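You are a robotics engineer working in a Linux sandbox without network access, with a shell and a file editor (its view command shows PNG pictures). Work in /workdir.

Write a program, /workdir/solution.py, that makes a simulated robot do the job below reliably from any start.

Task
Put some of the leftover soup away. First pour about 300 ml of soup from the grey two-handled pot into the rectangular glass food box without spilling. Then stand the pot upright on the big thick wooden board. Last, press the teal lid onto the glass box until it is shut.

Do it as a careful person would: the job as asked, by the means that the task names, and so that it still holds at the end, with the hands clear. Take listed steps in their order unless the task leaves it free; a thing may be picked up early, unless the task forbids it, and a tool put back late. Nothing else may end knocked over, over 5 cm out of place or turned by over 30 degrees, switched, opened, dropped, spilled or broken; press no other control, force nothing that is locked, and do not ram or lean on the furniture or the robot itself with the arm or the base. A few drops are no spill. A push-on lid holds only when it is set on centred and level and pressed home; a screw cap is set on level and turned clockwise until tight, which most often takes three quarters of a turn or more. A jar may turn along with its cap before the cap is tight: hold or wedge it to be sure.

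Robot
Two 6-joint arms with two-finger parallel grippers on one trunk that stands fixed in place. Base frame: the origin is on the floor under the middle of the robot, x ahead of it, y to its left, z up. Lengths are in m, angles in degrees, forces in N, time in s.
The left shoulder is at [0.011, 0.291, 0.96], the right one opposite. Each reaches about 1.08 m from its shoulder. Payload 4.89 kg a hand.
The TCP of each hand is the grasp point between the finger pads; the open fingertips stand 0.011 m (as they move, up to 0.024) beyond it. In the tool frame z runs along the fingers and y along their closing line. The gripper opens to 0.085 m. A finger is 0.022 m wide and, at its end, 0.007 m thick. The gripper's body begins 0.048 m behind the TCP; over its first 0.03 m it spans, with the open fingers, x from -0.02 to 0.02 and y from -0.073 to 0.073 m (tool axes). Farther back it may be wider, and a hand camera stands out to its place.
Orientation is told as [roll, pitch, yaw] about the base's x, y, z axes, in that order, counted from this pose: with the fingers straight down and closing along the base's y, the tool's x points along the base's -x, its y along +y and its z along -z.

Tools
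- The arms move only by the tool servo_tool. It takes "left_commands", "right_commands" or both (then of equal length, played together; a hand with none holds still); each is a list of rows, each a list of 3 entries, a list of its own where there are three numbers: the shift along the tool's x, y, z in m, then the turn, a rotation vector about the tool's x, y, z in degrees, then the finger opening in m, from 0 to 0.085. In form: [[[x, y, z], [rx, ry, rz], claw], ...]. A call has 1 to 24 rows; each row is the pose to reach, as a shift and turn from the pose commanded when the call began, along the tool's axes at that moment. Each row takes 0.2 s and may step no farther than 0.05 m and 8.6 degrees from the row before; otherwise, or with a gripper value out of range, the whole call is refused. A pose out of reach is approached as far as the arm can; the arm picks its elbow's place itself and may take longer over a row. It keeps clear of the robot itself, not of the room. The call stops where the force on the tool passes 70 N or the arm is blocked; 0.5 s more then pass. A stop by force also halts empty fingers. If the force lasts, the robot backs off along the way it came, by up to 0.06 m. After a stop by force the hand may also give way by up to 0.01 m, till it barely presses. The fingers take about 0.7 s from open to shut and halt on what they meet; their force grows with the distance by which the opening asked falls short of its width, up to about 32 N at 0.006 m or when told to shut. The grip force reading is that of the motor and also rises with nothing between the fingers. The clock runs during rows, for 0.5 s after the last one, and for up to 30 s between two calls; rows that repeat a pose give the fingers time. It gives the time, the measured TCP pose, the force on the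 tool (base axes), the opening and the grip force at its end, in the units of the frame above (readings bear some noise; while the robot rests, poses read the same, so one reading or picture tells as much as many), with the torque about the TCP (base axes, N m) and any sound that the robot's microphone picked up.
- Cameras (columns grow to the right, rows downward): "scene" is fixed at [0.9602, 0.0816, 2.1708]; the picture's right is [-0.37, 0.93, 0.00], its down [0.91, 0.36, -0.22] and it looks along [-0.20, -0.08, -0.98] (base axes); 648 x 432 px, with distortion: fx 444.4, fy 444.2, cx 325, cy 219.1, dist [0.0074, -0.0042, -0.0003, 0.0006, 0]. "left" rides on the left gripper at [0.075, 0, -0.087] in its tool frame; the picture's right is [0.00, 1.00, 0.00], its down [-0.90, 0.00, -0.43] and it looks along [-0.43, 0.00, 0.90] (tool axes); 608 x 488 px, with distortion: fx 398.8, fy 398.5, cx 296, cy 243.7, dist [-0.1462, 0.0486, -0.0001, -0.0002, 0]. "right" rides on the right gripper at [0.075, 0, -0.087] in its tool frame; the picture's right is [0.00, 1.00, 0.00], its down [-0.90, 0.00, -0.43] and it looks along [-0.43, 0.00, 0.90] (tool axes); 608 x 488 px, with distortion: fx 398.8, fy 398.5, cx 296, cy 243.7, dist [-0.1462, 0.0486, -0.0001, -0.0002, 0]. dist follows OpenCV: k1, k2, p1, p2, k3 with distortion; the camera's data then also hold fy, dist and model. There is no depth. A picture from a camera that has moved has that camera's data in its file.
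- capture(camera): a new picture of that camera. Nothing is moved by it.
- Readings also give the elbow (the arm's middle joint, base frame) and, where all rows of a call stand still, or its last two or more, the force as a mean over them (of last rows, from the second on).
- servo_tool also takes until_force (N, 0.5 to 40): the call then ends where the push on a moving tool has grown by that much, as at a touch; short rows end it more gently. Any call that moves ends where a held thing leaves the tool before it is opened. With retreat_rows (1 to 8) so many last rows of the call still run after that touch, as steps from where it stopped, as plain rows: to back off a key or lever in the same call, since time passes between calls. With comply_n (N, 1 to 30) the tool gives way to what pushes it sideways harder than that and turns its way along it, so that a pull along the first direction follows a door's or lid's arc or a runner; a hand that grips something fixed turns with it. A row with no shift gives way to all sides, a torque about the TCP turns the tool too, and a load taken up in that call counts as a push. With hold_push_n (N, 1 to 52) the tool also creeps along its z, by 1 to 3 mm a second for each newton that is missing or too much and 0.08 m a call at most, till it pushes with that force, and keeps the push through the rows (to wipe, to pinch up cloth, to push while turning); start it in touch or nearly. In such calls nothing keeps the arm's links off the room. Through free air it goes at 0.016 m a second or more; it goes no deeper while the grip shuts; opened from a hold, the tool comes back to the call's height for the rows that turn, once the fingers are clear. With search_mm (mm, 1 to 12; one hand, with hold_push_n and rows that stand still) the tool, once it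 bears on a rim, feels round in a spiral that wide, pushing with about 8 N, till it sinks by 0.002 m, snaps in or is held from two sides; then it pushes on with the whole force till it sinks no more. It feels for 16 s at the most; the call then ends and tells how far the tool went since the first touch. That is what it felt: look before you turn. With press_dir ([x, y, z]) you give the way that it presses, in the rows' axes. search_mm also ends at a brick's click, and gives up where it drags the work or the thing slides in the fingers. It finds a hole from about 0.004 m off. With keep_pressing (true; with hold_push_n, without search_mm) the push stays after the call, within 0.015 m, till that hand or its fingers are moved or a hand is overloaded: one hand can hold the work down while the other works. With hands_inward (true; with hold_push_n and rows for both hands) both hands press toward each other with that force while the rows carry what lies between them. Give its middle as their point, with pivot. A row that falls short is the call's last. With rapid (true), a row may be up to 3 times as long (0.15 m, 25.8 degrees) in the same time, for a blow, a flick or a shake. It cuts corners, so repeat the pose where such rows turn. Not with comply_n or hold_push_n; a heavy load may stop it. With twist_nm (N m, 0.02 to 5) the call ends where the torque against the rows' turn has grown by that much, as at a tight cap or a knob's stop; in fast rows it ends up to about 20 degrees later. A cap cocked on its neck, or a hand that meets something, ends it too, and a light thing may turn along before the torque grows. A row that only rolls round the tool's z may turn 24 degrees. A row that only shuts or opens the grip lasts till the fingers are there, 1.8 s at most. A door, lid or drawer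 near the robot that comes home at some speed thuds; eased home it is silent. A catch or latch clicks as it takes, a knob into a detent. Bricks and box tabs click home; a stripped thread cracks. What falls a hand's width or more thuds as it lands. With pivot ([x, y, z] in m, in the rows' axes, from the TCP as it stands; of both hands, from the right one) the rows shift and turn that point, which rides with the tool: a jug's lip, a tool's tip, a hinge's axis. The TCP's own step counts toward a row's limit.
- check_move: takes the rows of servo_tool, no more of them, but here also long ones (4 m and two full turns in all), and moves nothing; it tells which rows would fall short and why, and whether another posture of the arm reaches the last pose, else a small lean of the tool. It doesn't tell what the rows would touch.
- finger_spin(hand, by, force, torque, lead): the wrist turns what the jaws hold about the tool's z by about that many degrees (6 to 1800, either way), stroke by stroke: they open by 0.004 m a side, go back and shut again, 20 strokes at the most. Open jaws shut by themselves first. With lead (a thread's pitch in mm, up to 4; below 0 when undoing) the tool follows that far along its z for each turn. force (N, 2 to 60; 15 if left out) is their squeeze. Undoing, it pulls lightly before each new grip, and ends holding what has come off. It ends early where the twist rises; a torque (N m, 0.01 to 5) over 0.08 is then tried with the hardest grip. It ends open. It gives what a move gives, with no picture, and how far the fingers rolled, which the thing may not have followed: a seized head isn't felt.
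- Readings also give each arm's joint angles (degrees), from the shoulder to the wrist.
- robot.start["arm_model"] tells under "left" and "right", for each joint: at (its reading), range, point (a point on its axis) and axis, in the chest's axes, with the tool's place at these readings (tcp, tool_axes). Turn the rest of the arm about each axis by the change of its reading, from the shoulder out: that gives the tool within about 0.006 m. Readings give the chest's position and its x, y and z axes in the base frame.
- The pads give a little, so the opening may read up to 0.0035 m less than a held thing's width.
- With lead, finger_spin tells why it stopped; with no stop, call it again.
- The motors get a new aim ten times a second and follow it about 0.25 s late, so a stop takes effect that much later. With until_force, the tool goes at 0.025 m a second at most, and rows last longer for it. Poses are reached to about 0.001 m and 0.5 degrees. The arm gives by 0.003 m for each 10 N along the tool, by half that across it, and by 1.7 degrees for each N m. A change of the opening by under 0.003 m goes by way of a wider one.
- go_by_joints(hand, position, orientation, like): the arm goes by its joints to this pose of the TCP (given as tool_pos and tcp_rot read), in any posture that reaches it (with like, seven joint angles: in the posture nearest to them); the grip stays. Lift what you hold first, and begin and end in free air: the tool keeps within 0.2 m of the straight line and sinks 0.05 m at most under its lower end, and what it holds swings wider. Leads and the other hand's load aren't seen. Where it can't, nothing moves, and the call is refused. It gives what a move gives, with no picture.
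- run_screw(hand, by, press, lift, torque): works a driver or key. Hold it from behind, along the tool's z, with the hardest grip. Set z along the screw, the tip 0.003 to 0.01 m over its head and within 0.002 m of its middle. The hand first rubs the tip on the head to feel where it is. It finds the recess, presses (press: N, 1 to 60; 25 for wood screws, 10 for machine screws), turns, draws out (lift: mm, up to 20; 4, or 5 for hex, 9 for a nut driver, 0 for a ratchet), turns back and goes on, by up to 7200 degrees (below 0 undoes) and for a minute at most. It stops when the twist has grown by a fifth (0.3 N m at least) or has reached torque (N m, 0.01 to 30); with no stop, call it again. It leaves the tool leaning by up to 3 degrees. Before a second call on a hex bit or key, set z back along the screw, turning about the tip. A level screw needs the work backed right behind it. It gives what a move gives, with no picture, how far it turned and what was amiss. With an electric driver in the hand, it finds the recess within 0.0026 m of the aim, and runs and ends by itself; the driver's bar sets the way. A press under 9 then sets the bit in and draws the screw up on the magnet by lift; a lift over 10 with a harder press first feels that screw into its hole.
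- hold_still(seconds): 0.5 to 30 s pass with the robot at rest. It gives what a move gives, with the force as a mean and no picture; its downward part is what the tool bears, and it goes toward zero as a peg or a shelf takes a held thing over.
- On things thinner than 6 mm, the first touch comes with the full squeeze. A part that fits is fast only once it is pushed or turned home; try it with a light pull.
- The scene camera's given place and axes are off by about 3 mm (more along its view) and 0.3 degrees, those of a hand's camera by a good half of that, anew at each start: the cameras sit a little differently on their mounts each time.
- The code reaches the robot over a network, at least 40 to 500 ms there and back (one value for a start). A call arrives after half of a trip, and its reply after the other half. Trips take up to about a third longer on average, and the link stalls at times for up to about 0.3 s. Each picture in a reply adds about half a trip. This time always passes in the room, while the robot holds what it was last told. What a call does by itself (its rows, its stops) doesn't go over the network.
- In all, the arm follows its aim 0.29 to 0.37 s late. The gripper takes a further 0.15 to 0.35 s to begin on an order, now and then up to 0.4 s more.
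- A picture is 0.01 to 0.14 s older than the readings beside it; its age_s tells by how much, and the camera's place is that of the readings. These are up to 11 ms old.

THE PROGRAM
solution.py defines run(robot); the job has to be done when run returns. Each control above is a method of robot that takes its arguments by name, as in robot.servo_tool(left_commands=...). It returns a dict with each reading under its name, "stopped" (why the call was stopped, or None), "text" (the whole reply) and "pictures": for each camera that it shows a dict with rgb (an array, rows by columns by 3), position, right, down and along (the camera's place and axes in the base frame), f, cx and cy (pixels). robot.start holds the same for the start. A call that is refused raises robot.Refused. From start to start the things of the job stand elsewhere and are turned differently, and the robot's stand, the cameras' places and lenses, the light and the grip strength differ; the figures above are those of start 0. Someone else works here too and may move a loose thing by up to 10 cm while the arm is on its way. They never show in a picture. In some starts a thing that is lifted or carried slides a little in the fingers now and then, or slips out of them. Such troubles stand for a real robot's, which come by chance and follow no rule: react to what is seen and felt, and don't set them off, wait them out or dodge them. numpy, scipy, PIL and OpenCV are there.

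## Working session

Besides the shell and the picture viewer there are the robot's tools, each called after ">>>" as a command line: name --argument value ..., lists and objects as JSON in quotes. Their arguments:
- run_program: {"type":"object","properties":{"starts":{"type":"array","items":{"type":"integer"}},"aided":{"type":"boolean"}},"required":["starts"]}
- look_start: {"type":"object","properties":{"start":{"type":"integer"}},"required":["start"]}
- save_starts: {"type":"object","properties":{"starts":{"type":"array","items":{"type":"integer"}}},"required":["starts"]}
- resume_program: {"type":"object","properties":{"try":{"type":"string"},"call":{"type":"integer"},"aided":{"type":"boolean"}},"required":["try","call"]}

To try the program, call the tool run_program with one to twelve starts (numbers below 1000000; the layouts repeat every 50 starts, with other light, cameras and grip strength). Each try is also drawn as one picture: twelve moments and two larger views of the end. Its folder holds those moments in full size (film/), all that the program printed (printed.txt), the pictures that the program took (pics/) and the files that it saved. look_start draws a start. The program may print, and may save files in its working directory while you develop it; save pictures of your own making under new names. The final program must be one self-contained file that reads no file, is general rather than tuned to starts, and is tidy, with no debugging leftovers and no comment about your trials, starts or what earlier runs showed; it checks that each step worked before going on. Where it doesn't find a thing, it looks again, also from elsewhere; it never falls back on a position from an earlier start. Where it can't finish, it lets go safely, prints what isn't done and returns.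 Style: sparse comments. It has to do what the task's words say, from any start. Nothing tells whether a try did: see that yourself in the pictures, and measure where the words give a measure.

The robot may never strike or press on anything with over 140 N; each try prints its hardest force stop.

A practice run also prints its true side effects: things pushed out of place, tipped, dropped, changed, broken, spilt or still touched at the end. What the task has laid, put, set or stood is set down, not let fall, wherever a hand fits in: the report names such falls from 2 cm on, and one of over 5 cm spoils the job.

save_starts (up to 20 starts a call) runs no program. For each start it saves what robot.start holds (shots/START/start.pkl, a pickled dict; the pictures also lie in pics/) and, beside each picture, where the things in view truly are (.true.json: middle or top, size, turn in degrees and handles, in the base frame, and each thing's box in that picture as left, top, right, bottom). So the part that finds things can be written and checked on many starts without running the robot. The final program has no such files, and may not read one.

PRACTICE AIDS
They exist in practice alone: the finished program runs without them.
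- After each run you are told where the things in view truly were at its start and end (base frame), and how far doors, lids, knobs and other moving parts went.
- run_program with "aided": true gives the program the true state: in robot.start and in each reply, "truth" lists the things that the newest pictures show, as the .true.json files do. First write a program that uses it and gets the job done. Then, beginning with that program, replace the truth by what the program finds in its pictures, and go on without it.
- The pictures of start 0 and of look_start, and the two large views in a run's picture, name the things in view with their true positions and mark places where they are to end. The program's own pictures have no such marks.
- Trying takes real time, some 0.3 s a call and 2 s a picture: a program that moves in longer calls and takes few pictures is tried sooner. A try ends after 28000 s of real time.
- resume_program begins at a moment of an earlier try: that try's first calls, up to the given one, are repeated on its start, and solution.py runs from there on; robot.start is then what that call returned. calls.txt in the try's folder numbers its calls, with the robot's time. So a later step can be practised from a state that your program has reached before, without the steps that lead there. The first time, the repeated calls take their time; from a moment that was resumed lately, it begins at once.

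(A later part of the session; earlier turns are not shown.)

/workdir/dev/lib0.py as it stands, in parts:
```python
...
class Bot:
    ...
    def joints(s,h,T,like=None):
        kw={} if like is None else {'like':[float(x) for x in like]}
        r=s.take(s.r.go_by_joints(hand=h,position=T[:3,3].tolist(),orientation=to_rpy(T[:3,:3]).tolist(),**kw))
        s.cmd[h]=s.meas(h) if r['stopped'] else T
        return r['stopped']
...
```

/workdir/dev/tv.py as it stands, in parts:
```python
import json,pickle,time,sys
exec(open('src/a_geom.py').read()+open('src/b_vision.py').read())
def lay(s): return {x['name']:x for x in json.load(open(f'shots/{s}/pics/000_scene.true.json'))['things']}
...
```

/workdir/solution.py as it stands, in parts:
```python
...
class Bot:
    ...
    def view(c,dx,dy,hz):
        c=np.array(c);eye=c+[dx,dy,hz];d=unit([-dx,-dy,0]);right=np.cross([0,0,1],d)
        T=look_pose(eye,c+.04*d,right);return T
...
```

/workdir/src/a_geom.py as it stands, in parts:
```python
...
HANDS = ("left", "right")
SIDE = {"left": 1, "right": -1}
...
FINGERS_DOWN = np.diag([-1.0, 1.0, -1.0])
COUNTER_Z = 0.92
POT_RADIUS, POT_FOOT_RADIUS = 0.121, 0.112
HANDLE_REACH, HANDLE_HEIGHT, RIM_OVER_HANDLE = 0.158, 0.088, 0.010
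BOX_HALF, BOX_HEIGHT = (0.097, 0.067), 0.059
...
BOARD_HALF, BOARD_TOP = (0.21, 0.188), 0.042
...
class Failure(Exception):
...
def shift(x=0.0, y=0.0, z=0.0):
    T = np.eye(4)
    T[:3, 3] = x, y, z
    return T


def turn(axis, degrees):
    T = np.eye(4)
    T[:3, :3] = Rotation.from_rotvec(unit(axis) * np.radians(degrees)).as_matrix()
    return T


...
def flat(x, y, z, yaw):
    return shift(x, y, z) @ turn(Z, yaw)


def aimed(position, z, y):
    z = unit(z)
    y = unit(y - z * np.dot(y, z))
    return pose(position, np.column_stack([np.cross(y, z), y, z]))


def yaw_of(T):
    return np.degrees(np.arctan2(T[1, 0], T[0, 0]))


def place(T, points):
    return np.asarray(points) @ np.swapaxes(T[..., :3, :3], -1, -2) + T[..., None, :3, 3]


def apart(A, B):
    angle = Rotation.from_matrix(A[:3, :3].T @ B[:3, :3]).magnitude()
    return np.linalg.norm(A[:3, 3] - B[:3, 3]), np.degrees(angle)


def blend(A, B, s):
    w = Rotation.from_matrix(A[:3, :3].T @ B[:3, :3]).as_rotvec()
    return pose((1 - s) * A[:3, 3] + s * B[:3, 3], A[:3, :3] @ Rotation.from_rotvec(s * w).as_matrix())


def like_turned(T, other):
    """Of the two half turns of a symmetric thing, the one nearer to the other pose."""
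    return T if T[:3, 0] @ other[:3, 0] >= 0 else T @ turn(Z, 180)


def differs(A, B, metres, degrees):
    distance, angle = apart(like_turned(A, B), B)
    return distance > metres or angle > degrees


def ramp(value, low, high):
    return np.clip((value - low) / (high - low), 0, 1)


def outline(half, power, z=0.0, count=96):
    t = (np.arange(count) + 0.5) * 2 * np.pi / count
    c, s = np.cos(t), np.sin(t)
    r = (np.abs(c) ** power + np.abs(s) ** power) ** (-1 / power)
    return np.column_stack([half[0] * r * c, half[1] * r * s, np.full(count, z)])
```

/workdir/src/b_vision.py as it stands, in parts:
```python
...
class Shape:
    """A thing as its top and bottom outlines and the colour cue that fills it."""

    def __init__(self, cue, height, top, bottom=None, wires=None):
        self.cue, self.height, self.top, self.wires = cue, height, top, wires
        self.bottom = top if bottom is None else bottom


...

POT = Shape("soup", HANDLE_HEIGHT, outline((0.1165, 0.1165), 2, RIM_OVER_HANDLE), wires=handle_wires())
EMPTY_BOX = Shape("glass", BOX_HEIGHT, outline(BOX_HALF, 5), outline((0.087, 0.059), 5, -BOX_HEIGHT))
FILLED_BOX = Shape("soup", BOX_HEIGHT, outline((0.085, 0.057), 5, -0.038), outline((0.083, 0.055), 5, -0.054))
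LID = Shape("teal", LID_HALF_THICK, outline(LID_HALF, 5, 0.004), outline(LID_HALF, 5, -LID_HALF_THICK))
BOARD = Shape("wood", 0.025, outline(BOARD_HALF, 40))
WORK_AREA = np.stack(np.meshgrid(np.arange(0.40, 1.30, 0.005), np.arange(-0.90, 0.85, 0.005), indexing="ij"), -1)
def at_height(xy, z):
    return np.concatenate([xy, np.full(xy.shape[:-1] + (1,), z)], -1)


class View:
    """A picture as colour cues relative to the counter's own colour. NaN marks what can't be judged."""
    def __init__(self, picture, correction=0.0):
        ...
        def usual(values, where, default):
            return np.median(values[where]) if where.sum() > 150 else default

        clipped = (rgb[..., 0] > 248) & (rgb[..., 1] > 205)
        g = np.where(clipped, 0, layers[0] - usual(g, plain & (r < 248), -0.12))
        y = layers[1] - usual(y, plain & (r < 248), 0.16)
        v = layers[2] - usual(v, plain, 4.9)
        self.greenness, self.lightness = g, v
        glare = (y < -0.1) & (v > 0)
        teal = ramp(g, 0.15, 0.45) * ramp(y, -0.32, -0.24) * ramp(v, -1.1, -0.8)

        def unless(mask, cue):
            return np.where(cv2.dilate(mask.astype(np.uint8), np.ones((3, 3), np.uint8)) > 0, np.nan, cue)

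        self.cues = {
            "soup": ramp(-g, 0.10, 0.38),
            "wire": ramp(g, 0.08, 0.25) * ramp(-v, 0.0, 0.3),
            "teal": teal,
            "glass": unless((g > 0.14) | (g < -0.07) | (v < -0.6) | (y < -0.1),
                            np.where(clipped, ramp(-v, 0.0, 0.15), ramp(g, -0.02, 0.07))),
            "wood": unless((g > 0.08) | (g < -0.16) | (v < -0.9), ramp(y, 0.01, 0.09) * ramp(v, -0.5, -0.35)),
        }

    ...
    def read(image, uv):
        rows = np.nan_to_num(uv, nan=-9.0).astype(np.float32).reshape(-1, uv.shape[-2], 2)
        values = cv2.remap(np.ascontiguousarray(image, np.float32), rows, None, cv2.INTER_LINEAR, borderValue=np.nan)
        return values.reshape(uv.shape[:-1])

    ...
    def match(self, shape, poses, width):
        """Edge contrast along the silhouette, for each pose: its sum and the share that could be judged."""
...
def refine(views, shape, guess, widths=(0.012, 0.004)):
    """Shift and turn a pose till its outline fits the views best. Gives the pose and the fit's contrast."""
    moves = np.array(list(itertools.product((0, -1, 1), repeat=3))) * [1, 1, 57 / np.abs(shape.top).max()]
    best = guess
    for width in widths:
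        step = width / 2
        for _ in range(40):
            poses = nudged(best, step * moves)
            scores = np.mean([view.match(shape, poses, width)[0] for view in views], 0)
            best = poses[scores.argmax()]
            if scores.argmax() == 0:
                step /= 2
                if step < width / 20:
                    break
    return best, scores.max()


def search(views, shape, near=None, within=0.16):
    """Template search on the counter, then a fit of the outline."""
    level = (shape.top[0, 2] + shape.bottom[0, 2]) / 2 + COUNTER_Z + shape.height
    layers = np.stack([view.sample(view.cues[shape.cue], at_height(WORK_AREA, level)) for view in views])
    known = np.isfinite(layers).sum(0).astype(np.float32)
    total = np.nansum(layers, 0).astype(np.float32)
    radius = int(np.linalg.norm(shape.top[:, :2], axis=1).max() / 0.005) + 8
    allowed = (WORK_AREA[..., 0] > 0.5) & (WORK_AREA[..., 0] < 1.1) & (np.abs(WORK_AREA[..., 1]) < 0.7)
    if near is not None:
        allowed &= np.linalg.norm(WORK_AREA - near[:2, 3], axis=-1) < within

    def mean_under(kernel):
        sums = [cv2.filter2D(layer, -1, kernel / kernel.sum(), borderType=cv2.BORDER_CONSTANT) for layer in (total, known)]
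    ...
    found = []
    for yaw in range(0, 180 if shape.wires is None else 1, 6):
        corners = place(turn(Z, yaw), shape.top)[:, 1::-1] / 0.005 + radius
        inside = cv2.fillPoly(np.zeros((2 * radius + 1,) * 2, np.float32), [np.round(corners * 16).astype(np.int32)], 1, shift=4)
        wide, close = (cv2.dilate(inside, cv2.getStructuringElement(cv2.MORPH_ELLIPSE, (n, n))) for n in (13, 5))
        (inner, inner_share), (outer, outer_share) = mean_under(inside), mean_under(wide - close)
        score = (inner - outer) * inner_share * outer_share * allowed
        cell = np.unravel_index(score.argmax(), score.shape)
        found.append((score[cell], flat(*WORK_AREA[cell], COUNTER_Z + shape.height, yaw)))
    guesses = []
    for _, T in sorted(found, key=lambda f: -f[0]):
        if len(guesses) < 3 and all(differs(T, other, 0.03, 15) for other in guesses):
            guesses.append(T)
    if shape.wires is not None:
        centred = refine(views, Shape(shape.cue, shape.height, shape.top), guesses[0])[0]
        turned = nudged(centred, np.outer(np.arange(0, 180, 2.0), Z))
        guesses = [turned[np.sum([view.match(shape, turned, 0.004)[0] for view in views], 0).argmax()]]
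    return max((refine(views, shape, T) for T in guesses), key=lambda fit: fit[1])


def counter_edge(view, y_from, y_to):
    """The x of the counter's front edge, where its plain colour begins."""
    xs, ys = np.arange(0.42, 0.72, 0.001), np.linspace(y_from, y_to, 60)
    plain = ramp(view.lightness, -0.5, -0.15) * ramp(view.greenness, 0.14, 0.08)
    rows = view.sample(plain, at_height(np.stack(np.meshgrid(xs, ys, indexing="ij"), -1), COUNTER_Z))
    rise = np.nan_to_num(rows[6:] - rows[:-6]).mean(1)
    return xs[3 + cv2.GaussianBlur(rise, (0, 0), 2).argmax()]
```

```bash
cd /workdir && cat > src/c_arms.py <<'E'


# ---------------------------------------------------------------- arms

ARM_BASE = np.array([0.06, -0.42, 0.96])
UPPER_ARM, FOREARM, WRIST_SIDE, WRIST_LINK, WRIST_TO_TCP = 0.425, 0.392, 0.134, 0.1, 0.242
JOINT_LOW, JOINT_HIGH = np.array([[-170, -95, -90, -66, -150, -175], [170, 112, 158, 273, 150, 175]])
CAMERA = pose([0.075, 0, -0.087], np.column_stack([Y, [-0.9029, 0, -0.43], [-0.43, 0, 0.9029]]))
FULLY_OPEN = 0.085


def mirrored(x, y, z):
    return [[a * x, b * y, z] for a in (-1, 1) for b in (-1, 1)]


FINGER_HULL = np.array(mirrored(0.011, 0.022, 0.022) + mirrored(0.011, 0.033, -0.015))
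BODY_HULL = np.array(mirrored(0.02, 0.052, -0.048) + mirrored(0.02, 0.067, -0.08) + mirrored(0.035, 0.035, -0.11)
                     + mirrored(0.035, 0.035, -0.17) + [[0.1, y, z] for y in (-0.025, 0.025) for z in (-0.07, -0.115)])


class Posture:
    """Inverse kinematics for any array of tool poses. Room is the margin to reach and joint limits, in m."""

    def __init__(self, hand, T, flipped=False):
        T = np.asarray(T)
        mirror = np.array([1, -SIDE[hand], 1])
        x, z, tcp = (T[..., :3, k] * mirror for k in (0, 2, 3))
        wrist = tcp - WRIST_TO_TCP * z - ARM_BASE
        spread = np.hypot(wrist[..., 0], wrist[..., 1])
        q1 = np.arctan2(wrist[..., 1], wrist[..., 0]) - np.arcsin(np.minimum(WRIST_SIDE / spread, 1))
        ahead = np.stack([np.cos(q1), np.sin(q1), 0 * q1], -1)
        aside = np.cross(Z, ahead)
        cos5 = np.clip((z * aside).sum(-1), -1 + 1e-9, 1 - 1e-9)
        q5 = np.arccos(cos5) * np.where(flipped, -1, 1)
        link = np.cross((z - aside * cos5[..., None]) / np.sin(q5)[..., None], aside)
        knuckle = wrist - WRIST_LINK * link
        out, up = (knuckle * ahead).sum(-1), knuckle[..., 2]
        reach = np.hypot(out, up)
        q3 = np.arccos(np.clip((reach ** 2 - UPPER_ARM ** 2 - FOREARM ** 2) / (2 * UPPER_ARM * FOREARM), -1, 1))
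        q2 = np.arctan2(out, up) - np.arctan2(FOREARM * np.sin(q3), UPPER_ARM + FOREARM * np.cos(q3))
        q4 = q2 + q3 - np.arctan2(-link[..., 2], (link * ahead).sum(-1))
        q6 = np.arctan2(-(x * np.cross(z, link)).sum(-1), -(x * link).sum(-1))
        q = np.degrees(np.stack([q1, q2, q3, q4, q5, q6], -1))
        q[..., 3] = (q[..., 3] + 76) % 360 - 76
        spare_angle = np.minimum(np.minimum(q - JOINT_LOW, JOINT_HIGH - q).min(-1), np.abs(q[..., 4]) - 8)
        elbow = UPPER_ARM * (np.sin(q2)[..., None] * ahead + np.cos(q2)[..., None] * Z)
        self.angles = q
        self.room = np.minimum(UPPER_ARM + FOREARM - reach, spare_angle / 250)
        self.wrist_above = link[..., 2] < 0
        self.joints = (np.stack([elbow, knuckle - WRIST_SIDE * aside, knuckle, wrist, tcp - ARM_BASE], -2) + ARM_BASE) * mirror

    def line(self):
        shares = np.linspace(0, 1, 6)[:, None, None]
        return ((1 - shares) * self.joints[:-1] + shares * self.joints[1:]).reshape(-1, 3)

    def is_smooth(self):
        return self.room.min() > 0 and np.abs(np.diff(self.angles, axis=0)).max(initial=0) < 30


def eased(start, goal, step, angle):
    """Poses that leave and arrive gently, at most a step and an angle apart."""
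    distance, degrees = apart(start, goal)
    count = int(np.ceil(np.pi / 2 * max(distance / step, degrees / angle, 1)))
    return [blend(start, goal, (1 - np.cos(np.pi * k / count)) / 2) for k in range(1, count + 1)]


class Arms:
    def __init__(self, robot):
        self.robot, self.reading = robot, dict(robot.start)
        self.aim = {hand: self.pose(hand) for hand in HANDS}
        self.opening = {hand: float(np.clip(self.width(hand), 0, FULLY_OPEN)) for hand in HANDS}

    def pose(self, hand):
        rotation = Rotation.from_euler("xyz", self.reading[hand + "_tcp_rot"], degrees=True).as_matrix()
        return pose(self.reading[hand + "_tool_pos"], rotation @ FINGERS_DOWN)

    def width(self, hand):
        return self.reading[hand + "_grip_width"]

    def force(self, hand):
        return np.array(self.reading[hand + "_contact_force"], float)

    def is_flipped(self, hand):
        return self.reading[hand + "_joint angles"][5] < 0

    def posture(self, hand):
        return Posture(hand, self.aim[hand], self.is_flipped(hand))

    def note(self, reply, hands):
        self.reading.update(reply)
        short = [hand for hand in hands if any(key.startswith(hand + " hand out of reach") for key in reply)]
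        for hand in hands if reply["stopped"] else short:
            self.aim[hand] = self.pose(hand)
        return not reply["stopped"] and not short

    def follow(self, paths, **options):
        """Play a list of poses for each hand, one pose a row. False if a stop or the reach ended it."""
        for first in range(0, len(next(iter(paths.values()))), 24):
            commands = {}
            for hand, path in paths.items():
                rows = np.linalg.inv(self.aim[hand]) @ np.array(path[first:first + 24])
                turns = Rotation.from_matrix(rows[:, :3, :3]).as_rotvec(degrees=True)
                commands[hand + "_commands"] = [[row[:3, 3].tolist(), w.tolist(), self.opening[hand]] for row, w in zip(rows, turns)]
            reply = self.robot.servo_tool(**commands, **options)
            self.aim.update({hand: path[first:first + 24][-1] for hand, path in paths.items()})
            if not self.note(reply, paths):
                return False
        return True

    def move(self, goals, step=0.045, angle=8.0, **options):
        paths = {hand: eased(self.aim[hand], goal, step, angle) for hand, goal in goals.items()}
        count = max(map(len, paths.values()))
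        return self.follow({hand: path + path[-1:] * (count - len(path)) for hand, path in paths.items()}, **options)

    def move_by(self, hands, offset, **options):
        return self.move({hand: shift(*offset) @ self.aim[hand] for hand in hands}, **options)

    def travel(self, hand, goal, flipped=False):
        """Through free air: straight where the posture allows it, else by the joints."""
        if flipped == self.is_flipped(hand) and Posture(hand, eased(self.aim[hand], goal, 0.045, 8.0), flipped).is_smooth():
            if self.move({hand: goal}):
                return True
        like = np.insert(Posture(hand, goal, flipped).angles, 2, 0.0)
        orientation = Rotation.from_matrix(goal[:3, :3] @ FINGERS_DOWN).as_euler("xyz", degrees=True)
        try:
            reply = self.robot.go_by_joints(hand=hand, position=goal[:3, 3].tolist(), orientation=orientation.tolist(), like=like.tolist())
        except self.robot.Refused:
            return False
        self.aim[hand] = goal
        return self.note(reply, [hand]) and flipped == self.is_flipped(hand)

    def set_fingers(self, hands, opening):
        self.opening.update(dict.fromkeys(hands, opening))
        self.follow({hand: [self.aim[hand]] for hand in hands})

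    def loads(self, seconds):
        """What each hand bears, as a mean over a rest."""
        self.reading.update(self.robot.hold_still(seconds=seconds))
        return {hand: -self.reading[hand + "_mean force"][2] for hand in HANDS}
E
cat > src/d_plan.py <<'E'


# ---------------------------------------------------------------- planning

CARRY_Z = COUNTER_Z + BOX_HEIGHT + 0.156
STAND_Z = COUNTER_Z + BOARD_TOP + HANDLE_HEIGHT
STEEPEST_POUR = 62.0
DRAG_PIVOT = 0.055
ENOUGH_ROOM = 0.012


class Solid:
    """A rounded block that stands on the counter."""

    def __init__(self, T, half, rounding, top):
        self.T, self.half, self.rounding, self.top = T, np.array(half), rounding, top

    def beside(self, points):
        d = np.abs((points[..., :2] - self.T[:2, 3]) @ self.T[:2, :2]) - self.half + self.rounding
        return np.linalg.norm(np.maximum(d, 0), axis=-1) + np.minimum(d.max(-1), 0) - self.rounding

    def gap(self, points):
        return np.maximum(self.beside(points), points[..., 2] - self.top)


def counter_solid(edge):
    return Solid(shift(edge + 1), (1, 2), 0, COUNTER_Z)


def box_solid(box):
    return Solid(box, BOX_HALF, 0.025, box[2, 3])


def board_solid(board):
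    return Solid(board, BOARD_HALF, 0, COUNTER_Z + BOARD_TOP)


def pot_solid(pot):
    return Solid(pot, (POT_RADIUS, POT_RADIUS), POT_RADIUS, pot[2, 3] + RIM_OVER_HANDLE)


def room_for(hand, T, solids=(), flipped=False, hull=np.vstack([FINGER_HULL, BODY_HULL])):
    """The least margin, in m, to the arm's limits and to the solids."""
    posture = Posture(hand, T, flipped)
    room = posture.room
    for solid in solids:
        room = np.minimum(room, solid.gap(place(np.asarray(T), hull)).min(-1))
        room = np.minimum(room, solid.gap(posture.joints[..., 1:4, :]).min(-1) - 0.058)
    return room


def view_poses(hand, target, distance, lowest):
    """Reachable tool poses whose camera sees the target past the fingers, the steepest view first."""
    toward = np.degrees(np.arctan2(target[1] + SIDE[hand] * ARM_BASE[1], target[0] - ARM_BASE[0]))
    poses = []
    for slant, swing, roll in itertools.product(range(15, 60, 5), (0, -25, 25), (0, 140, -140)):
        sight = shift(*target) @ turn(Z, toward + swing) @ turn(Y, -slant) @ shift(0, 0, distance)
        camera = sight @ pose([0, 0, 0], np.column_stack([Y, X, -Z])) @ turn(Z, roll) @ turn(X, -8)
        poses.append((slant + 0.2 * abs(swing) + 0.1 * abs(roll), camera @ np.linalg.inv(CAMERA)))
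    poses = np.array([T for _, T in sorted(poses, key=lambda p: p[0])])
    return poses[(Posture(hand, poses).room > ENOUGH_ROOM) & (poses[:, 2, 3] > lowest)]


def facing_ahead(T):
    return like_turned(T, np.eye(4))


def handle_grip(hand, slant, slope):
    """The tool in the pot's frame: from outside and behind, one finger under the handle and one over it."""
    s, a = SIDE[hand], np.radians(slant)
    level = aimed([0, 0, 0], [np.sin(a), -s * np.cos(a), 0], -s * Z)
    return shift(-0.004, s * HANDLE_REACH) @ turn(X, s * slope) @ level


HANDLE_GRIPS = [{hand: handle_grip(hand, slant, slope) for hand in HANDS}
                for slant, slope in ((35, 32), (45, 30), (35, 40), (22, 34), (45, 40))]


def carry_room(grips, pots, solids=()):
    return np.minimum(*(room_for(hand, np.asarray(pots) @ grips[hand], solids) for hand in HANDS))


def pouring(box, heading, tilt):
    """The pot's pose with its lip a little short of the middle of the box."""
    across = np.radians(heading - yaw_of(box))
    to_wall = 1 / np.hypot(np.cos(across) / BOX_HALF[0], np.sin(across) / BOX_HALF[1])
    lip = POT_RADIUS * np.cos(np.radians(tilt)) + RIM_OVER_HANDLE * np.sin(np.radians(tilt))
    return flat(*box[:2, 3], CARRY_Z, heading) @ shift(-lip - 0.3 * to_wall) @ turn(Y, tilt)


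def plan_pour(grips, box):
    headings = np.arange(-40, 41, 5)
    pots = [[pouring(box, heading, tilt) for tilt in (0, 30, 48, STEEPEST_POUR)] for heading in headings]
    room = carry_room(grips, pots).min(1)
    best = (np.minimum(room, 0.05) - 1e-4 * np.abs(headings)).argmax()
    return headings[best], room[best]


def plan_stand(grips, board):
    """The reachable place that lies deepest inside the board."""
    spots = place(board, at_height(np.stack(np.meshgrid(*2 * [np.arange(-0.12, 0.121, 0.01)]), -1).reshape(-1, 2), 0))
    depth = -board_solid(board).beside(spots)
    spots, depth = spots[depth > 0.085], depth[depth > 0.085]
    pots = np.array([[flat(x, y, STAND_Z, yaw) for yaw in range(-20, 41, 10)] for x, y, _ in spots])
    room = np.minimum(*(carry_room(grips, shift(z=lift) @ pots) for lift in (-0.025, 0.025)))
    worth = np.minimum(room + 0.5 * np.minimum(depth - 0.125, 0)[:, None], ENOUGH_ROOM)
    best = np.unravel_index((worth + 0.02 * depth[:, None] + 0.005 * room).argmax(), room.shape)
    return pots[best], worth[best]


def pick_room(grips, pots, solids):
    pots = np.asarray(pots)
    before = {hand: grip @ shift(z=-0.06) for hand, grip in grips.items()}
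    return np.min([carry_room(grips, pots, solids), carry_room(before, pots, solids),
                   carry_room(grips, shift(z=CARRY_Z - COUNTER_Z - HANDLE_HEIGHT) @ pots)], 0)


def plan_drag(pot, solids, edge, later_room):
    """Turn and shift the pot by one handle. It swings about a point beyond its middle, and can be pulled or pushed
    along the handles. Gives the hand, its poses and the room that the carry will have afterwards."""
    near = 1 if pot[0, 1] < 0 else -1
    start = np.degrees(np.arctan2(near * pot[1, 1], near * pot[0, 1])) % 360
    ends = np.concatenate([np.arange(60, 131, 10), np.arange(230, 301, 10)])
    end, pull, drift, last = np.array(list(itertools.product(
        ends, (-0.03, 0, 0.03, 0.06, 0.09, 0.12), (-0.05, -0.025, 0, 0.025, 0.05), (-0.03, 0, 0.03, 0.06)))).T
    phase = np.diff(np.clip(np.arange(21)[:, None] - [0, 4, 17], 0, [4, 13, 3]) / [4, 13, 3], axis=0, prepend=0)
    swing = np.radians(end - start)[:, None] * phase[:, 1]
    angle = np.radians(start) + swing.cumsum(1)
    outward = pull[:, None] * phase[:, 0] + drift[:, None] * np.abs(swing) + last[:, None] * phase[:, 2]
    way = np.stack([np.cos(angle - swing / 2), np.sin(angle - swing / 2), 0 * angle], -1)
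    centres = pot[:3, 3] + (outward[..., None] * way + DRAG_PIVOT * swing[..., None] * np.cross(Z, way)).cumsum(1)
    frames = np.tile(np.eye(4), angle.shape + (1, 1))
    frames[..., :3, :3] = Rotation.from_rotvec(angle.reshape(-1, 1) * Z).as_matrix().reshape(angle.shape + (3, 3))
    frames[..., :3, 3] = centres

    gaps = [solid.beside(centres) - POT_RADIUS for solid in solids] + [centres[..., 0] - edge - 0.09]
    crowding = sum(np.maximum(np.minimum(gap[:, :1], 0.025) - gap, 0).max(1) for gap in gaps)
    pushing = np.maximum(-outward, 0).sum(1)
    effort = 0.02 * np.abs(outward).sum(1) + 0.05 * pushing + 0.001 * np.abs(swing).sum(1)
    results = frames[:, -1] @ turn(Z, -90)
    results[results[:, 0, 0] < 0] @= turn(Z, 180)
    afterwards = np.max([np.minimum(pick_room(grips, results, solids), room + 0.02) for grips, room in zip(HANDLE_GRIPS, later_room)], 0)
    worth = np.minimum(afterwards, 0.03) - 2 * crowding - effort
    shortlist = np.argsort(-worth)[:60]
    options = []
    for hand, lean, roll in itertools.product(HANDS, (0, -20, 20), (90, -90)):
        tools = frames[shortlist] @ shift(HANDLE_REACH, 0, 0.004) @ turn(X, lean) @ turn(Y, 10) @ turn(Z, roll) @ pose([0, 0, 0], FINGERS_DOWN)
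        lifted = shift(z=0.09) @ tools[:, [0, -1]]
        posture = Posture(hand, tools)
        room = np.minimum(posture.room.min(1), Posture(hand, lifted).room.min(1))
        room -= np.abs(np.diff(posture.angles, axis=1)).max((1, 2)) > 40
        total = worth[shortlist] + 10 * np.minimum(room - 0.005, 0) - 1e-4 * abs(lean)
        best = total.argmax()
        options.append((total[best], hand, tools[best], results[shortlist[best]]))
    return max(options, key=lambda option: option[0])
E
cat > dev/tp.py <<'E'
import json,pickle,time,sys
exec(''.join(open('src/'+f).read() for f in ('a_geom.py','b_vision.py','c_arms.py','d_plan.py')))
def lay(s): return {x['name']:x for x in json.load(open(f'shots/{s}/pics/000_scene.true.json'))['things']}
def world(s):
    L=lay(s);p,b,d=L['enamel pot'],L['glass food box'],L['pastry board']
    v=View(pickle.load(open(f'shots/{s}/start.pkl','rb'))['pictures']['scene'])
    return facing_ahead(flat(*p['centre'][:2],1.008,p['yaw']-90)),flat(*b['centre'][:2],.979,b['yaw']),flat(*d['centre'][:2],.945,d['yaw']),round(counter_edge(v,-.2,.6)*20)/20
if __name__=='__main__':
  for s in range(40):
    pot,box,board,edge=world(s);t0=time.time()
    so=[box_solid(box),board_solid(board)]
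    P=[plan_pour(g,box) for g in HANDLE_GRIPS];S=[plan_stand(g,board) for g in HANDLE_GRIPS]
    later=[min(p[1],q[1]) for p,q in zip(P,S)]
    now=[float(pick_room(g,pot,so)) for g in HANDLE_GRIPS]
    t1=time.time();w,h,tools,res=plan_drag(pot,so,edge,later)
    print('%2d'%s,'pour',*['%3.0f'%(1000*p[1]) for p in P],'h',P[0][0],'| stand',*['%3.0f'%(-1000*board_solid(board).beside(p[0][:3,3])) for p in S],'| now %4.0f'%(1000*max(now)),'| drag %3.0f'%(1000*w),h[0],np.round(100*(res[:2,3]-pot[:2,3])),'%3.0f>%3.0f'%(yaw_of(pot),yaw_of(res)),*['%3.0f'%(1000*pick_room(g,res,so)) for g in HANDLE_GRIPS],'%.1f %.1f'%(t1-t0,time.time()-t1))
E
python3 dev/tp.py
```

```text
 0 pour  33  59   5   4  31 h 0 | stand 160 160 158 140 150 | now   34 | drag  30 l [0. 0.]   2>  0  31  37  33  32  35 0.4 0.3
 1 pour  40  51  15  13  35 h 0 | stand 158 158 150 130 150 | now   38 | drag  30 l [0. 0.]   1>  0  30  39  29  19  38 0.3 0.3
 2 pour  72  63  99  97  89 h 0 | stand 188 188 188 188 188 | now -138 | drag  21 l [4. 2.] -90> 40  17   9  24  16  13 0.3 0.3
 3 pour  -2  20 -34 -37  -4 h 0 | stand 158 158 150 130 150 | now -177 | drag  28 l [-2.  9.]  90> 40  40  30  38   9  34 0.3 0.3
 4 pour  17  46  -9 -11  13 h 0 | stand 160 160 158 138 158 | now  -73 | drag  28 l [-2.  6.]  64> 40  32  30  30 -24  31 0.4 0.3
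 5 pour  73  67 102  95  77 h 0 | stand 138 138 130 120 128 | now -245 | drag  28 r [-3. -5.] -90>-40  37  -5  35 -31  23 0.4 0.3
 6 pour  64  82  32  26  56 h 0 | stand 170 170 168 150 168 | now -173 | drag  19 l [6. 2.] -90> 40  17   9  24 -36  13 0.3 0.3
 7 pour  76  76 105  94 100 h 0 | stand 188 188 188 188 188 | now -128 | drag -22 r [9. 0.] -90>-30   8 -10  10  19  -4 0.4 0.3
 8 pour  71  62  98  98  95 h 0 | stand 188 188 180 170 180 | now  -85 | drag  28 l [-3.  8.]  76> 40  35  30  33  35  34 0.3 0.3
 9 pour  79  83  54  52  68 h 0 | stand 188 188 188 180 188 | now  -93 | drag  25 l [4. 3.]  87> 40  18  12  27  27  22 0.3 0.3
10 pour  76  78  72  70  85 h 0 | stand 188 188 188 188 188 | now  -90 | drag  28 l [-2.  7.]  84> 40  31  30  29  33  29 0.3 0.3
11 pour  27  50  -5  -8  27 h 0 | stand 168 160 158 148 158 | now -188 | drag  28 l [-2.  7.]  83> 40  30  30  29 -38  29 0.3 0.3
12 pour  76  76  96  94 109 h 0 | stand 188 188 180 160 180 | now -143 | drag  14 r [ 7. -2.]  90>-30   8 -11  10  19  -4 0.4 0.3
13 pour  32  55  -0  -2  33 h 0 | stand 158 158 150 130 150 | now    7 | drag  18 l [-3.  5.]   3> 30  18   9  27 -16  22 0.3 0.3
14 pour  79  84 109  93 114 h 0 | stand 138 138 130 120 128 | now  -63 | drag  29 r [ 2. -2.] -62>-30  26 -19  33   0  11 0.3 0.3
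15 pour  71  57  97  99  76 h 0 | stand 188 188 188 188 188 | now -124 | drag  25 r [ 6. -2.] -90>-40  27   7  29  11  17 0.3 0.3
16 pour -26  -0 -57 -59 -24 h 0 | stand 170 170 168 150 168 | now  -37 | drag  18 l [-0.  5.]  70> 40  20  22  27  28  22 0.3 0.3
17 pour -24   5 -54 -55 -22 h 0 | stand 188 188 188 188 188 | now -168 | drag  23 l [-2.  7.]  72> 40   1  30   6 -72  31 0.3 0.3
18 pour  71  55  96 102  86 h 0 | stand 188 188 180 160 180 | now -188 | drag  28 r [-4. -4.] -81>-40  27  13  34 -18  17 0.3 0.3
19 pour  59  75  27  24  58 h 0 | stand 188 188 188 170 188 | now -322 | drag   2 r [ 2. -2.] -89>-20   1 -22   9 -26  -4 0.3 0.3
20 pour  84  93  70  65  86 h 0 | stand 188 188 188 188 188 | now -113 | drag  16 r [10. -1.]  90> 30  17   9  24  21  13 0.3 0.3
21 pour  86  96  86  80 102 h 0 | stand 140 140 138 128 138 | now -253 | drag  22 r [-12. -10.] -90>-10  13  21  27  19  23 0.3 0.3
22 pour  37  52   5   5  38 h 0 | stand 188 188 188 170 188 | now -212 | drag  27 l [-5.  9.] -86> 40  31  30  29  -4  30 0.3 0.2
23 pour  71  82  39  37  53 h 0 | stand 188 188 188 188 188 | now -199 | drag  25 l [-5.  5.]  79> 40  18   9  27 -32  21 0.3 0.3
24 pour  72  91  40  34  58 h 0 | stand 178 178 170 158 170 | now -205 | drag  25 l [-2.  8.] -88> 40  18   9  27  -1  22 0.3 0.3
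25 pour  24  52  -6  -7  24 h 0 | stand 160 160 158 140 158 | now -162 | drag  28 l [-3.  8.] -78> 40  33  30  31 -12  32 0.3 0.3
26 pour  89 102  92  85 108 h 0 | stand 178 178 170 168 170 | now -133 | drag  21 l [0. 5.] -90> 40  18   9  27  28  22 0.3 0.3
27 pour  95 110 125  95 118 h 0 | stand 178 168 168 160 168 | now -172 | drag  16 r [10. -1.]  90>-20   8 -20  10  24  -4 0.3 0.3
28 pour  35  59   7   6  32 h 0 | stand 130 130 128 108 128 | now -248 | drag  28 l [-3.  7.]  81> 40 -24  30 -15 -95  32 0.3 0.2
29 pour  76  76 105  94 100 h 0 | stand 188 188 188 180 188 | now -103 | drag  18 l [8. 0.]  90> 40  17   9  24 -10  13 0.3 0.3
30 pour  71  58  97  99  78 h 0 | stand 188 188 180 168 180 | now -144 | drag  26 r [ 6. -2.]  90>-40  27  13  30 -29  17 0.3 0.3
31 pour  71  57  96 100  89 h 0 | stand 188 188 188 180 188 | now -134 | drag  18 l [ 1. -3.]  90>-40   8  -3  10  24  -4 0.4 0.3
32 pour  72  60 100  96  70 h 0 | stand 168 160 160 150 158 | now  -56 | drag  24 r [ 4. -3.]  75>-40  27  -2  31 -10  17 0.3 0.3
33 pour  19  49  -7  -9  16 h 0 | stand 188 188 188 188 188 | now -129 | drag  27 l [4. 8.]  90>-10  24  23  24  15  30 0.3 0.3
34 pour  97 114  73  65  92 h 0 | stand 160 160 158 148 158 | now -159 | drag  26 l [-1.  4.] -90> 40  18   9  26  27  19 0.3 0.3
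35 pour  71  57  97 100  75 h 0 | stand 138 138 130 110 130 | now -117 | drag  29 r [ 2. -3.] -81>-40  27  -3  34   2  17 0.3 0.3
36 pour  75  74 104  94  86 h 0 | stand 188 188 188 188 188 | now -101 | drag  22 l [4. 3.]  90> 40  17   9  24  20  13 0.3 0.3
37 pour  71  56  80  84  87 h 0 | stand 188 188 180 160 180 | now  -75 | drag  29 l [-1.  4.]  72> 40  31  30  29   7  30 0.3 0.3
38 pour  70  90  38  32  56 h 0 | stand 138 130 130 120 128 | now -108 | drag  28 l [-3.  8.]  75> 40  33  30  31  14  32 0.3 0.3
39 pour  79  84  74  71  88 h 0 | stand 180 180 178 160 178 | now -143 | drag  14 l [-4.  4.]  90> 40  18   9  27  28  22 0.3 0.3
```

```bash
cd /workdir && python3 - <<'E'
s=open('src/b_vision.py').read()
s=s.replace('''    def __init__(self, cue, height, top, bottom=None, wires=None):
        self.cue, self.height, self.top, self.wires = cue, height, top, wires
''','''    def __init__(self, name, cue, least, height, top, bottom=None, wires=None):
        self.name, self.cue, self.least, self.height, self.top, self.wires = name, cue, least, height, top, wires
''')
s=s.replace('"""A thing as its top and bottom outlines and the colour cue that fills it."""','"""A thing as its top and bottom outlines, the colour cue that fills it and the least contrast of a true fit."""')
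s=s.replace('POT = Shape("soup",','POT = Shape("pot", "soup", 0.33,').replace('EMPTY_BOX = Shape("glass",','EMPTY_BOX = Shape("glass box", "glass", 0.18,')
s=s.replace('FILLED_BOX = Shape("soup",','FILLED_BOX = Shape("glass box", "soup", 0.3,').replace('LID = Shape("teal",','LID = Shape("lid", "teal", 0.33,').replace('BOARD = Shape("wood",','BOARD = Shape("board", "wood", 0.14,')
s=s.replace("Shape(shape.cue, shape.height, shape.top)","Shape(shape.name, shape.cue, shape.least, shape.height, shape.top)")
s=s.replace("np.where(clipped, ramp(-v, 0.0, 0.15),","np.where(clipped, 0.6 * ramp(-v, 0.0, 0.15),")
s=s.replace("        glare = (y < -0.1) & (v > 0)\n","")
s=s.replace('''Gives the pose and the fit's contrast."""''','''Gives the pose and its contrast in each view."""''')
s=s.replace("    return best, scores.max()\n","    return best, np.array([view.match(shape, best[None], widths[-1])[0][0] for view in views])\n")
s=s.replace("key=lambda fit: fit[1])","key=lambda fit: fit[1].sum())")
s=s.replace('''def search(views, shape, near=None, within=0.16):
    """Template search on the counter, then a fit of the outline."""
    level = (shape.top[0, 2] + shape.bottom[0, 2]) / 2 + COUNTER_Z + shape.height
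''','''def search(views, shape, near=None, within=0.16):
    """Template search over the counter, or near a pose and at its height, then a fit of the outline."""
    z = COUNTER_Z + shape.height if near is None else near[2, 3]
    level = z + (shape.top[0, 2] + shape.bottom[0, 2]) / 2
''').replace("flat(*WORK_AREA[cell], COUNTER_Z + shape.height, yaw)","flat(*WORK_AREA[cell], z, yaw)")
open('src/b_vision.py','w').write(s)
E
cat > src/e_eyes.py <<'E'


# ---------------------------------------------------------------- looking

SAFE_Z = 1.16
PARKED = {hand: pose([0.40, 0.36 * SIDE[hand], 1.27], FINGERS_DOWN) for hand in HANDS}
SURVEY = {hand: shift(0.57, 0.25 * SIDE[hand], 1.35) @ turn(Y, -5) @ pose([0, 0, 0], FINGERS_DOWN) for hand in HANDS}


class Eyes:
    def __init__(self, robot, arms):
        self.robot, self.arms = robot, arms
        self.correction = {camera: np.zeros(3) for camera in HANDS + ("scene",)}

    def look(self, *cameras):
        return [View(self.robot.capture(camera=camera)["pictures"][camera], self.correction[camera]) for camera in cameras]

    def park(self, *hands):
        for hand in hands:
            low = SAFE_Z - self.arms.aim[hand][2, 3]
            if low > 0:
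                self.arms.move_by([hand], low * Z)
            if differs(self.arms.aim[hand], PARKED[hand], 0.01, 3) or self.arms.is_flipped(hand):
                if not self.arms.travel(hand, PARKED[hand]):
                    raise Failure(f"the {hand} arm finds no way back")

    def point(self, hand, target, distance=0.36, skip=0):
        """Bring a hand's camera to where it sees the target, clear of the other arm."""
        other = self.arms.posture(HANDS[hand == "left"]).line()
        for T in view_poses(hand, target, distance, SAFE_Z)[skip:]:
            if np.linalg.norm(Posture(hand, T).line()[:, None] - other, axis=-1).min() > 0.17:
                self.arms.opening[hand] = FULLY_OPEN
                return self.arms.travel(hand, T)
        return False

    @staticmethod
    def spot(views, shape, near=None):
        """The thing's pose in these views, or None."""
        fits = [search(views, shape, near)] + ([] if near is None else [refine(views, shape, near)])
        T, contrast = max(fits, key=lambda fit: fit[1].sum())
        return T if contrast.max() > shape.least else None

    def find(self, shape, views=(), near=None):
        """Use the views at hand, then look again from elsewhere."""
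        T = self.spot(views, shape, near) if views else None
        targets = [np.array([x, y, COUNTER_Z]) for x in (0.72, 0.9) for y in (0.25, -0.1, -0.45)]
        if near is not None:
            targets.insert(0, near[:3, 3])
        for target in targets:
            for hand in HANDS[::1 if target[1] > 0 else -1]:
                if T is None:
                    self.park(HANDS[hand == "left"])
                    self.point(hand, target, 0.45)
                    views = self.look(hand, "scene")
                    T = self.spot(views, shape, near) if near is not None else None
                    T = self.spot(views, shape) if T is None else T
        if T is None:
            raise Failure(f"the {shape.name} is nowhere to be seen")
        return T

    def align_scene(self, scene, shape, T):
        """The hand cameras are the more exact ones: shift the scene camera till it agrees with them on this thing."""
        seen, contrast = refine([scene], shape, T, (0.025, 0.012, 0.004))
        if contrast[0] > shape.least and not differs(seen, T, 0.03, 4):
            self.correction["scene"] = scene.eye - scene.picture["position"] + T[:3, 3] - seen[:3, 3]
E
cat > src/f_pot.py <<'E'


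# ---------------------------------------------------------------- the pot

SOUP_WEIGHT = 3.0
HANDLE_OPENING = 0.03
HELD_HANDLE = (0.006, 0.02)


class PotWork:
    def __init__(self, arms, eyes):
        self.arms, self.eyes = arms, eyes
        self.grips = None
        self.poured = 0.0

    def survey(self):
        self.arms.opening.update(dict.fromkeys(HANDS, FULLY_OPEN))
        for hand in HANDS:
            self.arms.travel(hand, SURVEY[hand])
        *close, scene = self.eyes.look(*HANDS, "scene")
        self.edge = np.median([counter_edge(view, -0.25, 0.3) for view in close + [scene]])
        self.pot = facing_ahead(self.eyes.find(POT, close))
        self.eyes.align_scene(scene, POT, self.pot)
        views = close + [View(scene.picture, self.eyes.correction["scene"])]
        self.box = self.eyes.find(EMPTY_BOX, views)
        self.board = self.eyes.find(BOARD, views)

    def is_still_there(self, cameras):
        seen = self.eyes.spot(self.eyes.look(*cameras), POT, self.pot)
        return seen is not None and not differs(seen, self.pot, 0.007, 4)

    def holds_handle(self, hand):
        return HELD_HANDLE[0] < self.arms.width(hand) < HELD_HANDLE[1]

    def take(self):
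        """Get both handles in the fingers, turning the pot on the counter first where they are out of reach."""
        for attempt in range(9):
            self.survey()
            solids = [box_solid(self.box), board_solid(self.board)]
            later = [min(plan_pour(grips, self.box)[1], plan_stand(grips, self.board)[1]) for grips in HANDLE_GRIPS]
            rooms = [min(pick_room(grips, self.pot, solids), 0.015) + min(room - 0.01, 0) for grips, room in zip(HANDLE_GRIPS, later)]
            best = int(np.argmax(rooms))
            if rooms[best] - min(max(later) - 0.01, 0) > (0.008 if attempt < 3 else 0.002):
                if self.grasp(HANDLE_GRIPS[best]):
                    return
            else:
                self.drag(*plan_drag(self.pot, solids, self.edge, later)[1:3])
        raise Failure("the pot's handles could not be grasped")

    def drag(self, hand, path):
        arms = self.arms
        self.eyes.park(HANDS[hand == "left"])
        arms.opening[hand] = HANDLE_OPENING
        if not arms.travel(hand, shift(z=0.15) @ path[0]):
            return
        arms.move({hand: shift(z=0.06) @ path[0]})
        if self.is_still_there((hand, "scene")) and arms.move({hand: path[0]}, step=0.01, until_force=8):
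            arms.set_fingers([hand], 0.0)
            if self.holds_handle(hand):
                arms.follow({hand: [blend(A, B, s) for A, B in zip(path, path[1:]) for s in (0.5, 1.0)]})
            arms.set_fingers([hand], HANDLE_OPENING)
        arms.move_by([hand], 0.04 * Z, step=0.015)
        arms.move_by([hand], 0.11 * Z)

    def hands_at(self, pot, grips, back=0.0):
        return {hand: pot @ grips[hand] @ shift(z=-back) for hand in HANDS}

    def grasp(self, grips):
        arms = self.arms
        arms.opening.update(dict.fromkeys(HANDS, HANDLE_OPENING))
        if not all(arms.travel(hand, T) for hand, T in self.hands_at(shift(z=0.12) @ self.pot, grips, 0.06).items()):
            return False
        if (arms.move(self.hands_at(self.pot, grips, 0.06), step=0.03) and self.is_still_there(HANDS + ("scene",))
                and arms.move(self.hands_at(self.pot, grips), step=0.01, until_force=8)):
            arms.set_fingers(HANDS, 0.0)
            if all(map(self.holds_handle, HANDS)):
                self.grips = grips
                return True
        self.let_go()
        return False

    def let_go(self):
        arms = self.arms
        arms.set_fingers(HANDS, HANDLE_OPENING)
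        self.grips = None
        arms.move({hand: arms.aim[hand] @ shift(z=-0.05) for hand in HANDS}, step=0.015)
        arms.move_by(HANDS, 0.11 * Z)

    def carry(self, pots):
        arrived = self.arms.follow({hand: [pot @ self.grips[hand] for pot in pots] for hand in HANDS})
        self.pot = pots[-1] if arrived else self.arms.aim["left"] @ np.linalg.inv(self.grips["left"])
        if not all(map(self.holds_handle, HANDS)):
            raise Failure("a handle of the pot slipped out")
        if not arrived:
            raise Failure("the arms were stopped while they carried the pot")

    def carry_to(self, goal, step=0.03, angle=3.0):
        distance, degrees = apart(self.pot, goal)
        self.carry(eased(self.pot, goal, max(step, distance / 15.2), max(angle, degrees / 15.2)))

    def weight(self, seconds):
        return sum(self.arms.loads(seconds).values())

    def hover_over_box(self):
        for _ in range(4):
            self.heading = plan_pour(self.grips, self.box)[0]
            self.carry_to(pouring(self.box, self.heading, 0))
            seen = self.eyes.spot(self.eyes.look("scene"), EMPTY_BOX, self.box)
            if seen is None or not differs(seen, self.box, 0.012, 10):
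                return
            self.box = seen
        raise Failure("the glass box doesn't stay in its place")

    def tilt(self, start, end, speed):
        count = int(np.ceil(abs(end - start) / speed * np.pi / 2)) + 1
        shares = (1 - np.cos(np.pi * np.arange(1, count + 1) / count)) / 2
        self.carry([pouring(self.box, self.heading, start + s * (end - start)) for s in shares])
        return end

    def pour(self):
        self.carry_to(flat(*self.pot[:2, 3], CARRY_Z, yaw_of(self.pot)), step=0.015)
        self.hover_over_box()
        full = self.weight(30)
        angle = self.tilt(0, 30, 2.5)
        while self.poured < SOUP_WEIGHT - 0.1 and angle < 80:
            missing = SOUP_WEIGHT - self.poured
            angle = self.tilt(angle, angle + np.clip(3.5 * missing, 0.7, 4), 0.6)
            self.weight(2)
            self.poured = full - self.weight(6 if missing > 1.6 else 20)
        self.tilt(angle, 0, 4.5)
        self.poured = full - self.weight(30)

    def stand_on_board(self):
        for _ in range(4):
            goal = plan_stand(self.grips, self.board)[0]
            halfway = blend(self.pot, goal, 0.5)
            self.carry_to(flat(*halfway[:2, 3], self.pot[2, 3], yaw_of(halfway)))
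            self.carry_to(shift(z=0.025) @ goal)
            seen = self.eyes.spot(self.eyes.look("scene"), BOARD, self.board)
            if seen is None or board_solid(seen).beside(goal[:3, 3]) < board_solid(self.board).beside(goal[:3, 3]) + 0.025:
                break
            self.board = seen
        self.set_down()

    def set_down(self):
        """Lower each hand till it bears nothing, so that the pot settles on a sloping board too."""
        arms = self.arms
        arms.move_by(HANDS, (COUNTER_Z + HANDLE_HEIGHT - self.pot[2, 3]) * Z, step=0.006, until_force=5)
        for _ in range(14):
            loads = arms.loads(1)
            if max(map(abs, loads.values())) < 2.5:
                break
            arms.move({hand: shift(z=-np.clip(0.0003 * load, -0.002, 0.003)) @ arms.aim[hand] for hand, load in loads.items()})
        self.let_go()
E
cat > dev/run_pot.py <<'E'


def run(robot):
    arms = Arms(robot)
    eyes = Eyes(robot, arms)
    work = PotWork(arms, eyes)
    try:
        work.take()
        work.pour()
        work.stand_on_board()
        eyes.park(*HANDS)
        eyes.point("left", work.box[:3, 3]); v=eyes.look("left","scene")
        eyes.park("left")
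        eyes.point("right", work.box[:3, 3]); v=eyes.look("right")
    except Failure as e:
        print("FAIL", e)
    print("poured %.2f"%work.poured)
E
cat > dev/dbg.py <<'E'


# ---- development logging (never part of the final file)
import pickle as _pk, time as _tm
_log = open("log.txt", "w"); _S = {"truth": {}, "n": 0, "t": 0, "robot": None}
def L(*a): print("%6.1f" % _S["t"], *a, file=_log, flush=True)
def _p(T): return "None" if T is None else "(%.4f %.4f %.4f %.1f)" % (*T[:3, 3], yaw_of(T))
_NAMES = {"pot": "enamel pot", "glass box": "glass food box", "lid": "box lid", "board": "pastry board"}
def _err(shape, T):
    t = _S["truth"].get(_NAMES[shape.name])
    if t is None or T is None: return ""
    return "err %.1f %.1f %.1f" % (*(1000 * (T[:2, 3] - t["centre"][:2])), (yaw_of(T) + 90 * (shape.name == "pot") - t["yaw"] + 90) % 180 - 90)
class _Proxy:
    def __init__(s, r): s.r = r; s.start = r.start; s.Refused = r.Refused; s.seen(r.start)
    def seen(s, r):
        for t in r.get("truth") or []:
            o = _S["truth"].get(t["name"])
            if t["name"] in _NAMES.values() and (o is None or o["centre"] != t["centre"] or abs((o["yaw"] - t["yaw"] + 180) % 360 - 180) > 0 or o["tilt"] != t["tilt"]):
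                L("   TRUTH", t["name"], t["centre"], t["yaw"], "tilt", t["tilt"], t["foot_top_z"])
            _S["truth"][t["name"]] = t
    def __getattr__(s, name):
        def call(**kw):
            _S["n"] += 1
            try: r = getattr(s.r, name)(**kw)
            except s.Refused as e: L("  REFUSED", name, str(e)[:150]); raise
            _S["t"] = r.get("clock", _S["t"])
            if name == "capture":
                s.seen(r)
                _pk.dump({"pic": r["pictures"][kw["camera"]], "truth": _S["truth"]}, open("c%03d_%s.pkl" % (_S["n"], kw["camera"]), "wb"))
                return r
            hs = [h for h in HANDS if h + "_commands" in kw or kw.get("hand") == h or name == "hold_still"]
            odd = {k: v for k, v in r.items() if not k.startswith(("left_", "right_", "left joints", "right joints")) and k not in ("clock", "text", "pictures", "truth", "chest position", "chest axes", "arm_model") and v}
            L("  #%d" % _S["n"], name[:5], *["%s %s %s F%s M%s w%.4f/%.0f" % (h[0], r[h + "_tool_pos"], r[h + "_tcp_rot"], r.get(h + "_mean force", r[h + "_contact_force"]), r[h + "_wrist_torque"], r[h + "_grip_width"], r[h + "_grip_force"]) for h in hs], str(odd)[:300] if odd else "")
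            return r
        return call
def _trace(cls, names):
    for n in names:
        def wrap(f, n=n):
            def g(self, *a, **k):
                L(">", n, *[("%.3f" % x if isinstance(x, float) else _p(x) if isinstance(x, np.ndarray) and x.shape == (4, 4) else x) for x in a if isinstance(x, (str, int, float)) or isinstance(x, np.ndarray) and x.shape == (4, 4)])
                r = f(self, *a, **k)
                if r is not None: L("<", n, _p(r) if isinstance(r, np.ndarray) and r.shape == (4, 4) else str(r)[:100])
                return r
            return g
        if hasattr(cls, n): setattr(cls, n, wrap(getattr(cls, n)))
_trace(PotWork, "survey drag grasp let_go hover_over_box tilt pour stand_on_board set_down weight is_still_there".split())
if "LidWork" in globals(): _trace(LidWork, [n for n, f in vars(LidWork).items() if type(f).__name__ == "function" and n[0] != "_" and not n.startswith("holds")])
_spot = Eyes.spot
def _spot2(views, shape, near=None):
    T = _spot(views, shape, near)
    L("  spot", shape.name, _p(T), _err(shape, T), "" if T is None else np.round([v.match(shape, T[None], 0.004)[0][0] for v in views], 2))
    return T
Eyes.spot = staticmethod(_spot2)
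_plan_drag = plan_drag
def plan_drag(*a):
    r = _plan_drag(*a); L("  plan_drag %.3f" % r[0], r[1], _p(a[0]), "->", _p(r[3]), np.round(a[3], 3)); return r
_run = run
def run(robot):
    t0 = _tm.time()
    try: _run(_Proxy(robot))
    except Exception:
        import traceback; L(traceback.format_exc()); raise
    finally: L("end, real %.0f s" % (_tm.time() - t0))
E
cat src/[a-f]_*.py dev/run_pot.py dev/dbg.py > solution.py && python3 -c "exec(open('solution.py').read())" && rm -f log.txt
```

```text
(no output)
```

>>> run_program --starts '[3,2]' --aided true

```text
start 3: the program ran to its end; ended at 399 s after 96 calls; force stops 0; side effects: none; picture: runs/011_start3/film.png
truly, at the start (base frame, m): enamel pot middle [0.758, -0.08, 0.969], turned 180.0 degrees; glass food box middle [0.921, 0.199, 0.95], turned 67.0 degrees; pastry board middle [0.958, -0.446, 0.92], turned 180.0 degrees
truly, at the end (base frame, m): enamel pot middle [0.904, -0.424, 0.989], turned 110.0 degrees; glass food box middle [0.921, 0.199, 0.95], turned 67.0 degrees; pastry board middle [0.958, -0.446, 0.92], turned 180.0 degrees; spoon middle [1.068, 0.3, 0.929], turned -92.0 degrees; box lid middle [0.62, 0.4, 0.925], turned 180.0 degrees
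poured 3.04

start 2: the program ran to its end; ended at 378 s after 101 calls; force stops 0; side effects: none; picture: runs/011_start2/film.png
truly, at the start (base frame, m): enamel pot middle [0.689, -0.08, 0.969], turned -180.0 degrees; glass food box middle [0.699, 0.185, 0.95], turned 11.0 degrees; pastry board middle [0.851, -0.414, 0.93], turned 179.0 degrees; box lid middle [0.62, 0.4, 0.925], turned -180.0 degrees
truly, at the end (base frame, m): enamel pot middle [0.832, -0.416, 1.0], turned 100.0 degrees; glass food box middle [0.699, 0.185, 0.95], turned 11.0 degrees; pastry board middle [0.851, -0.414, 0.93], turned 179.0 degrees; box lid middle [0.62, 0.4, 0.925], turned -180.0 degrees
poured 3.09
```

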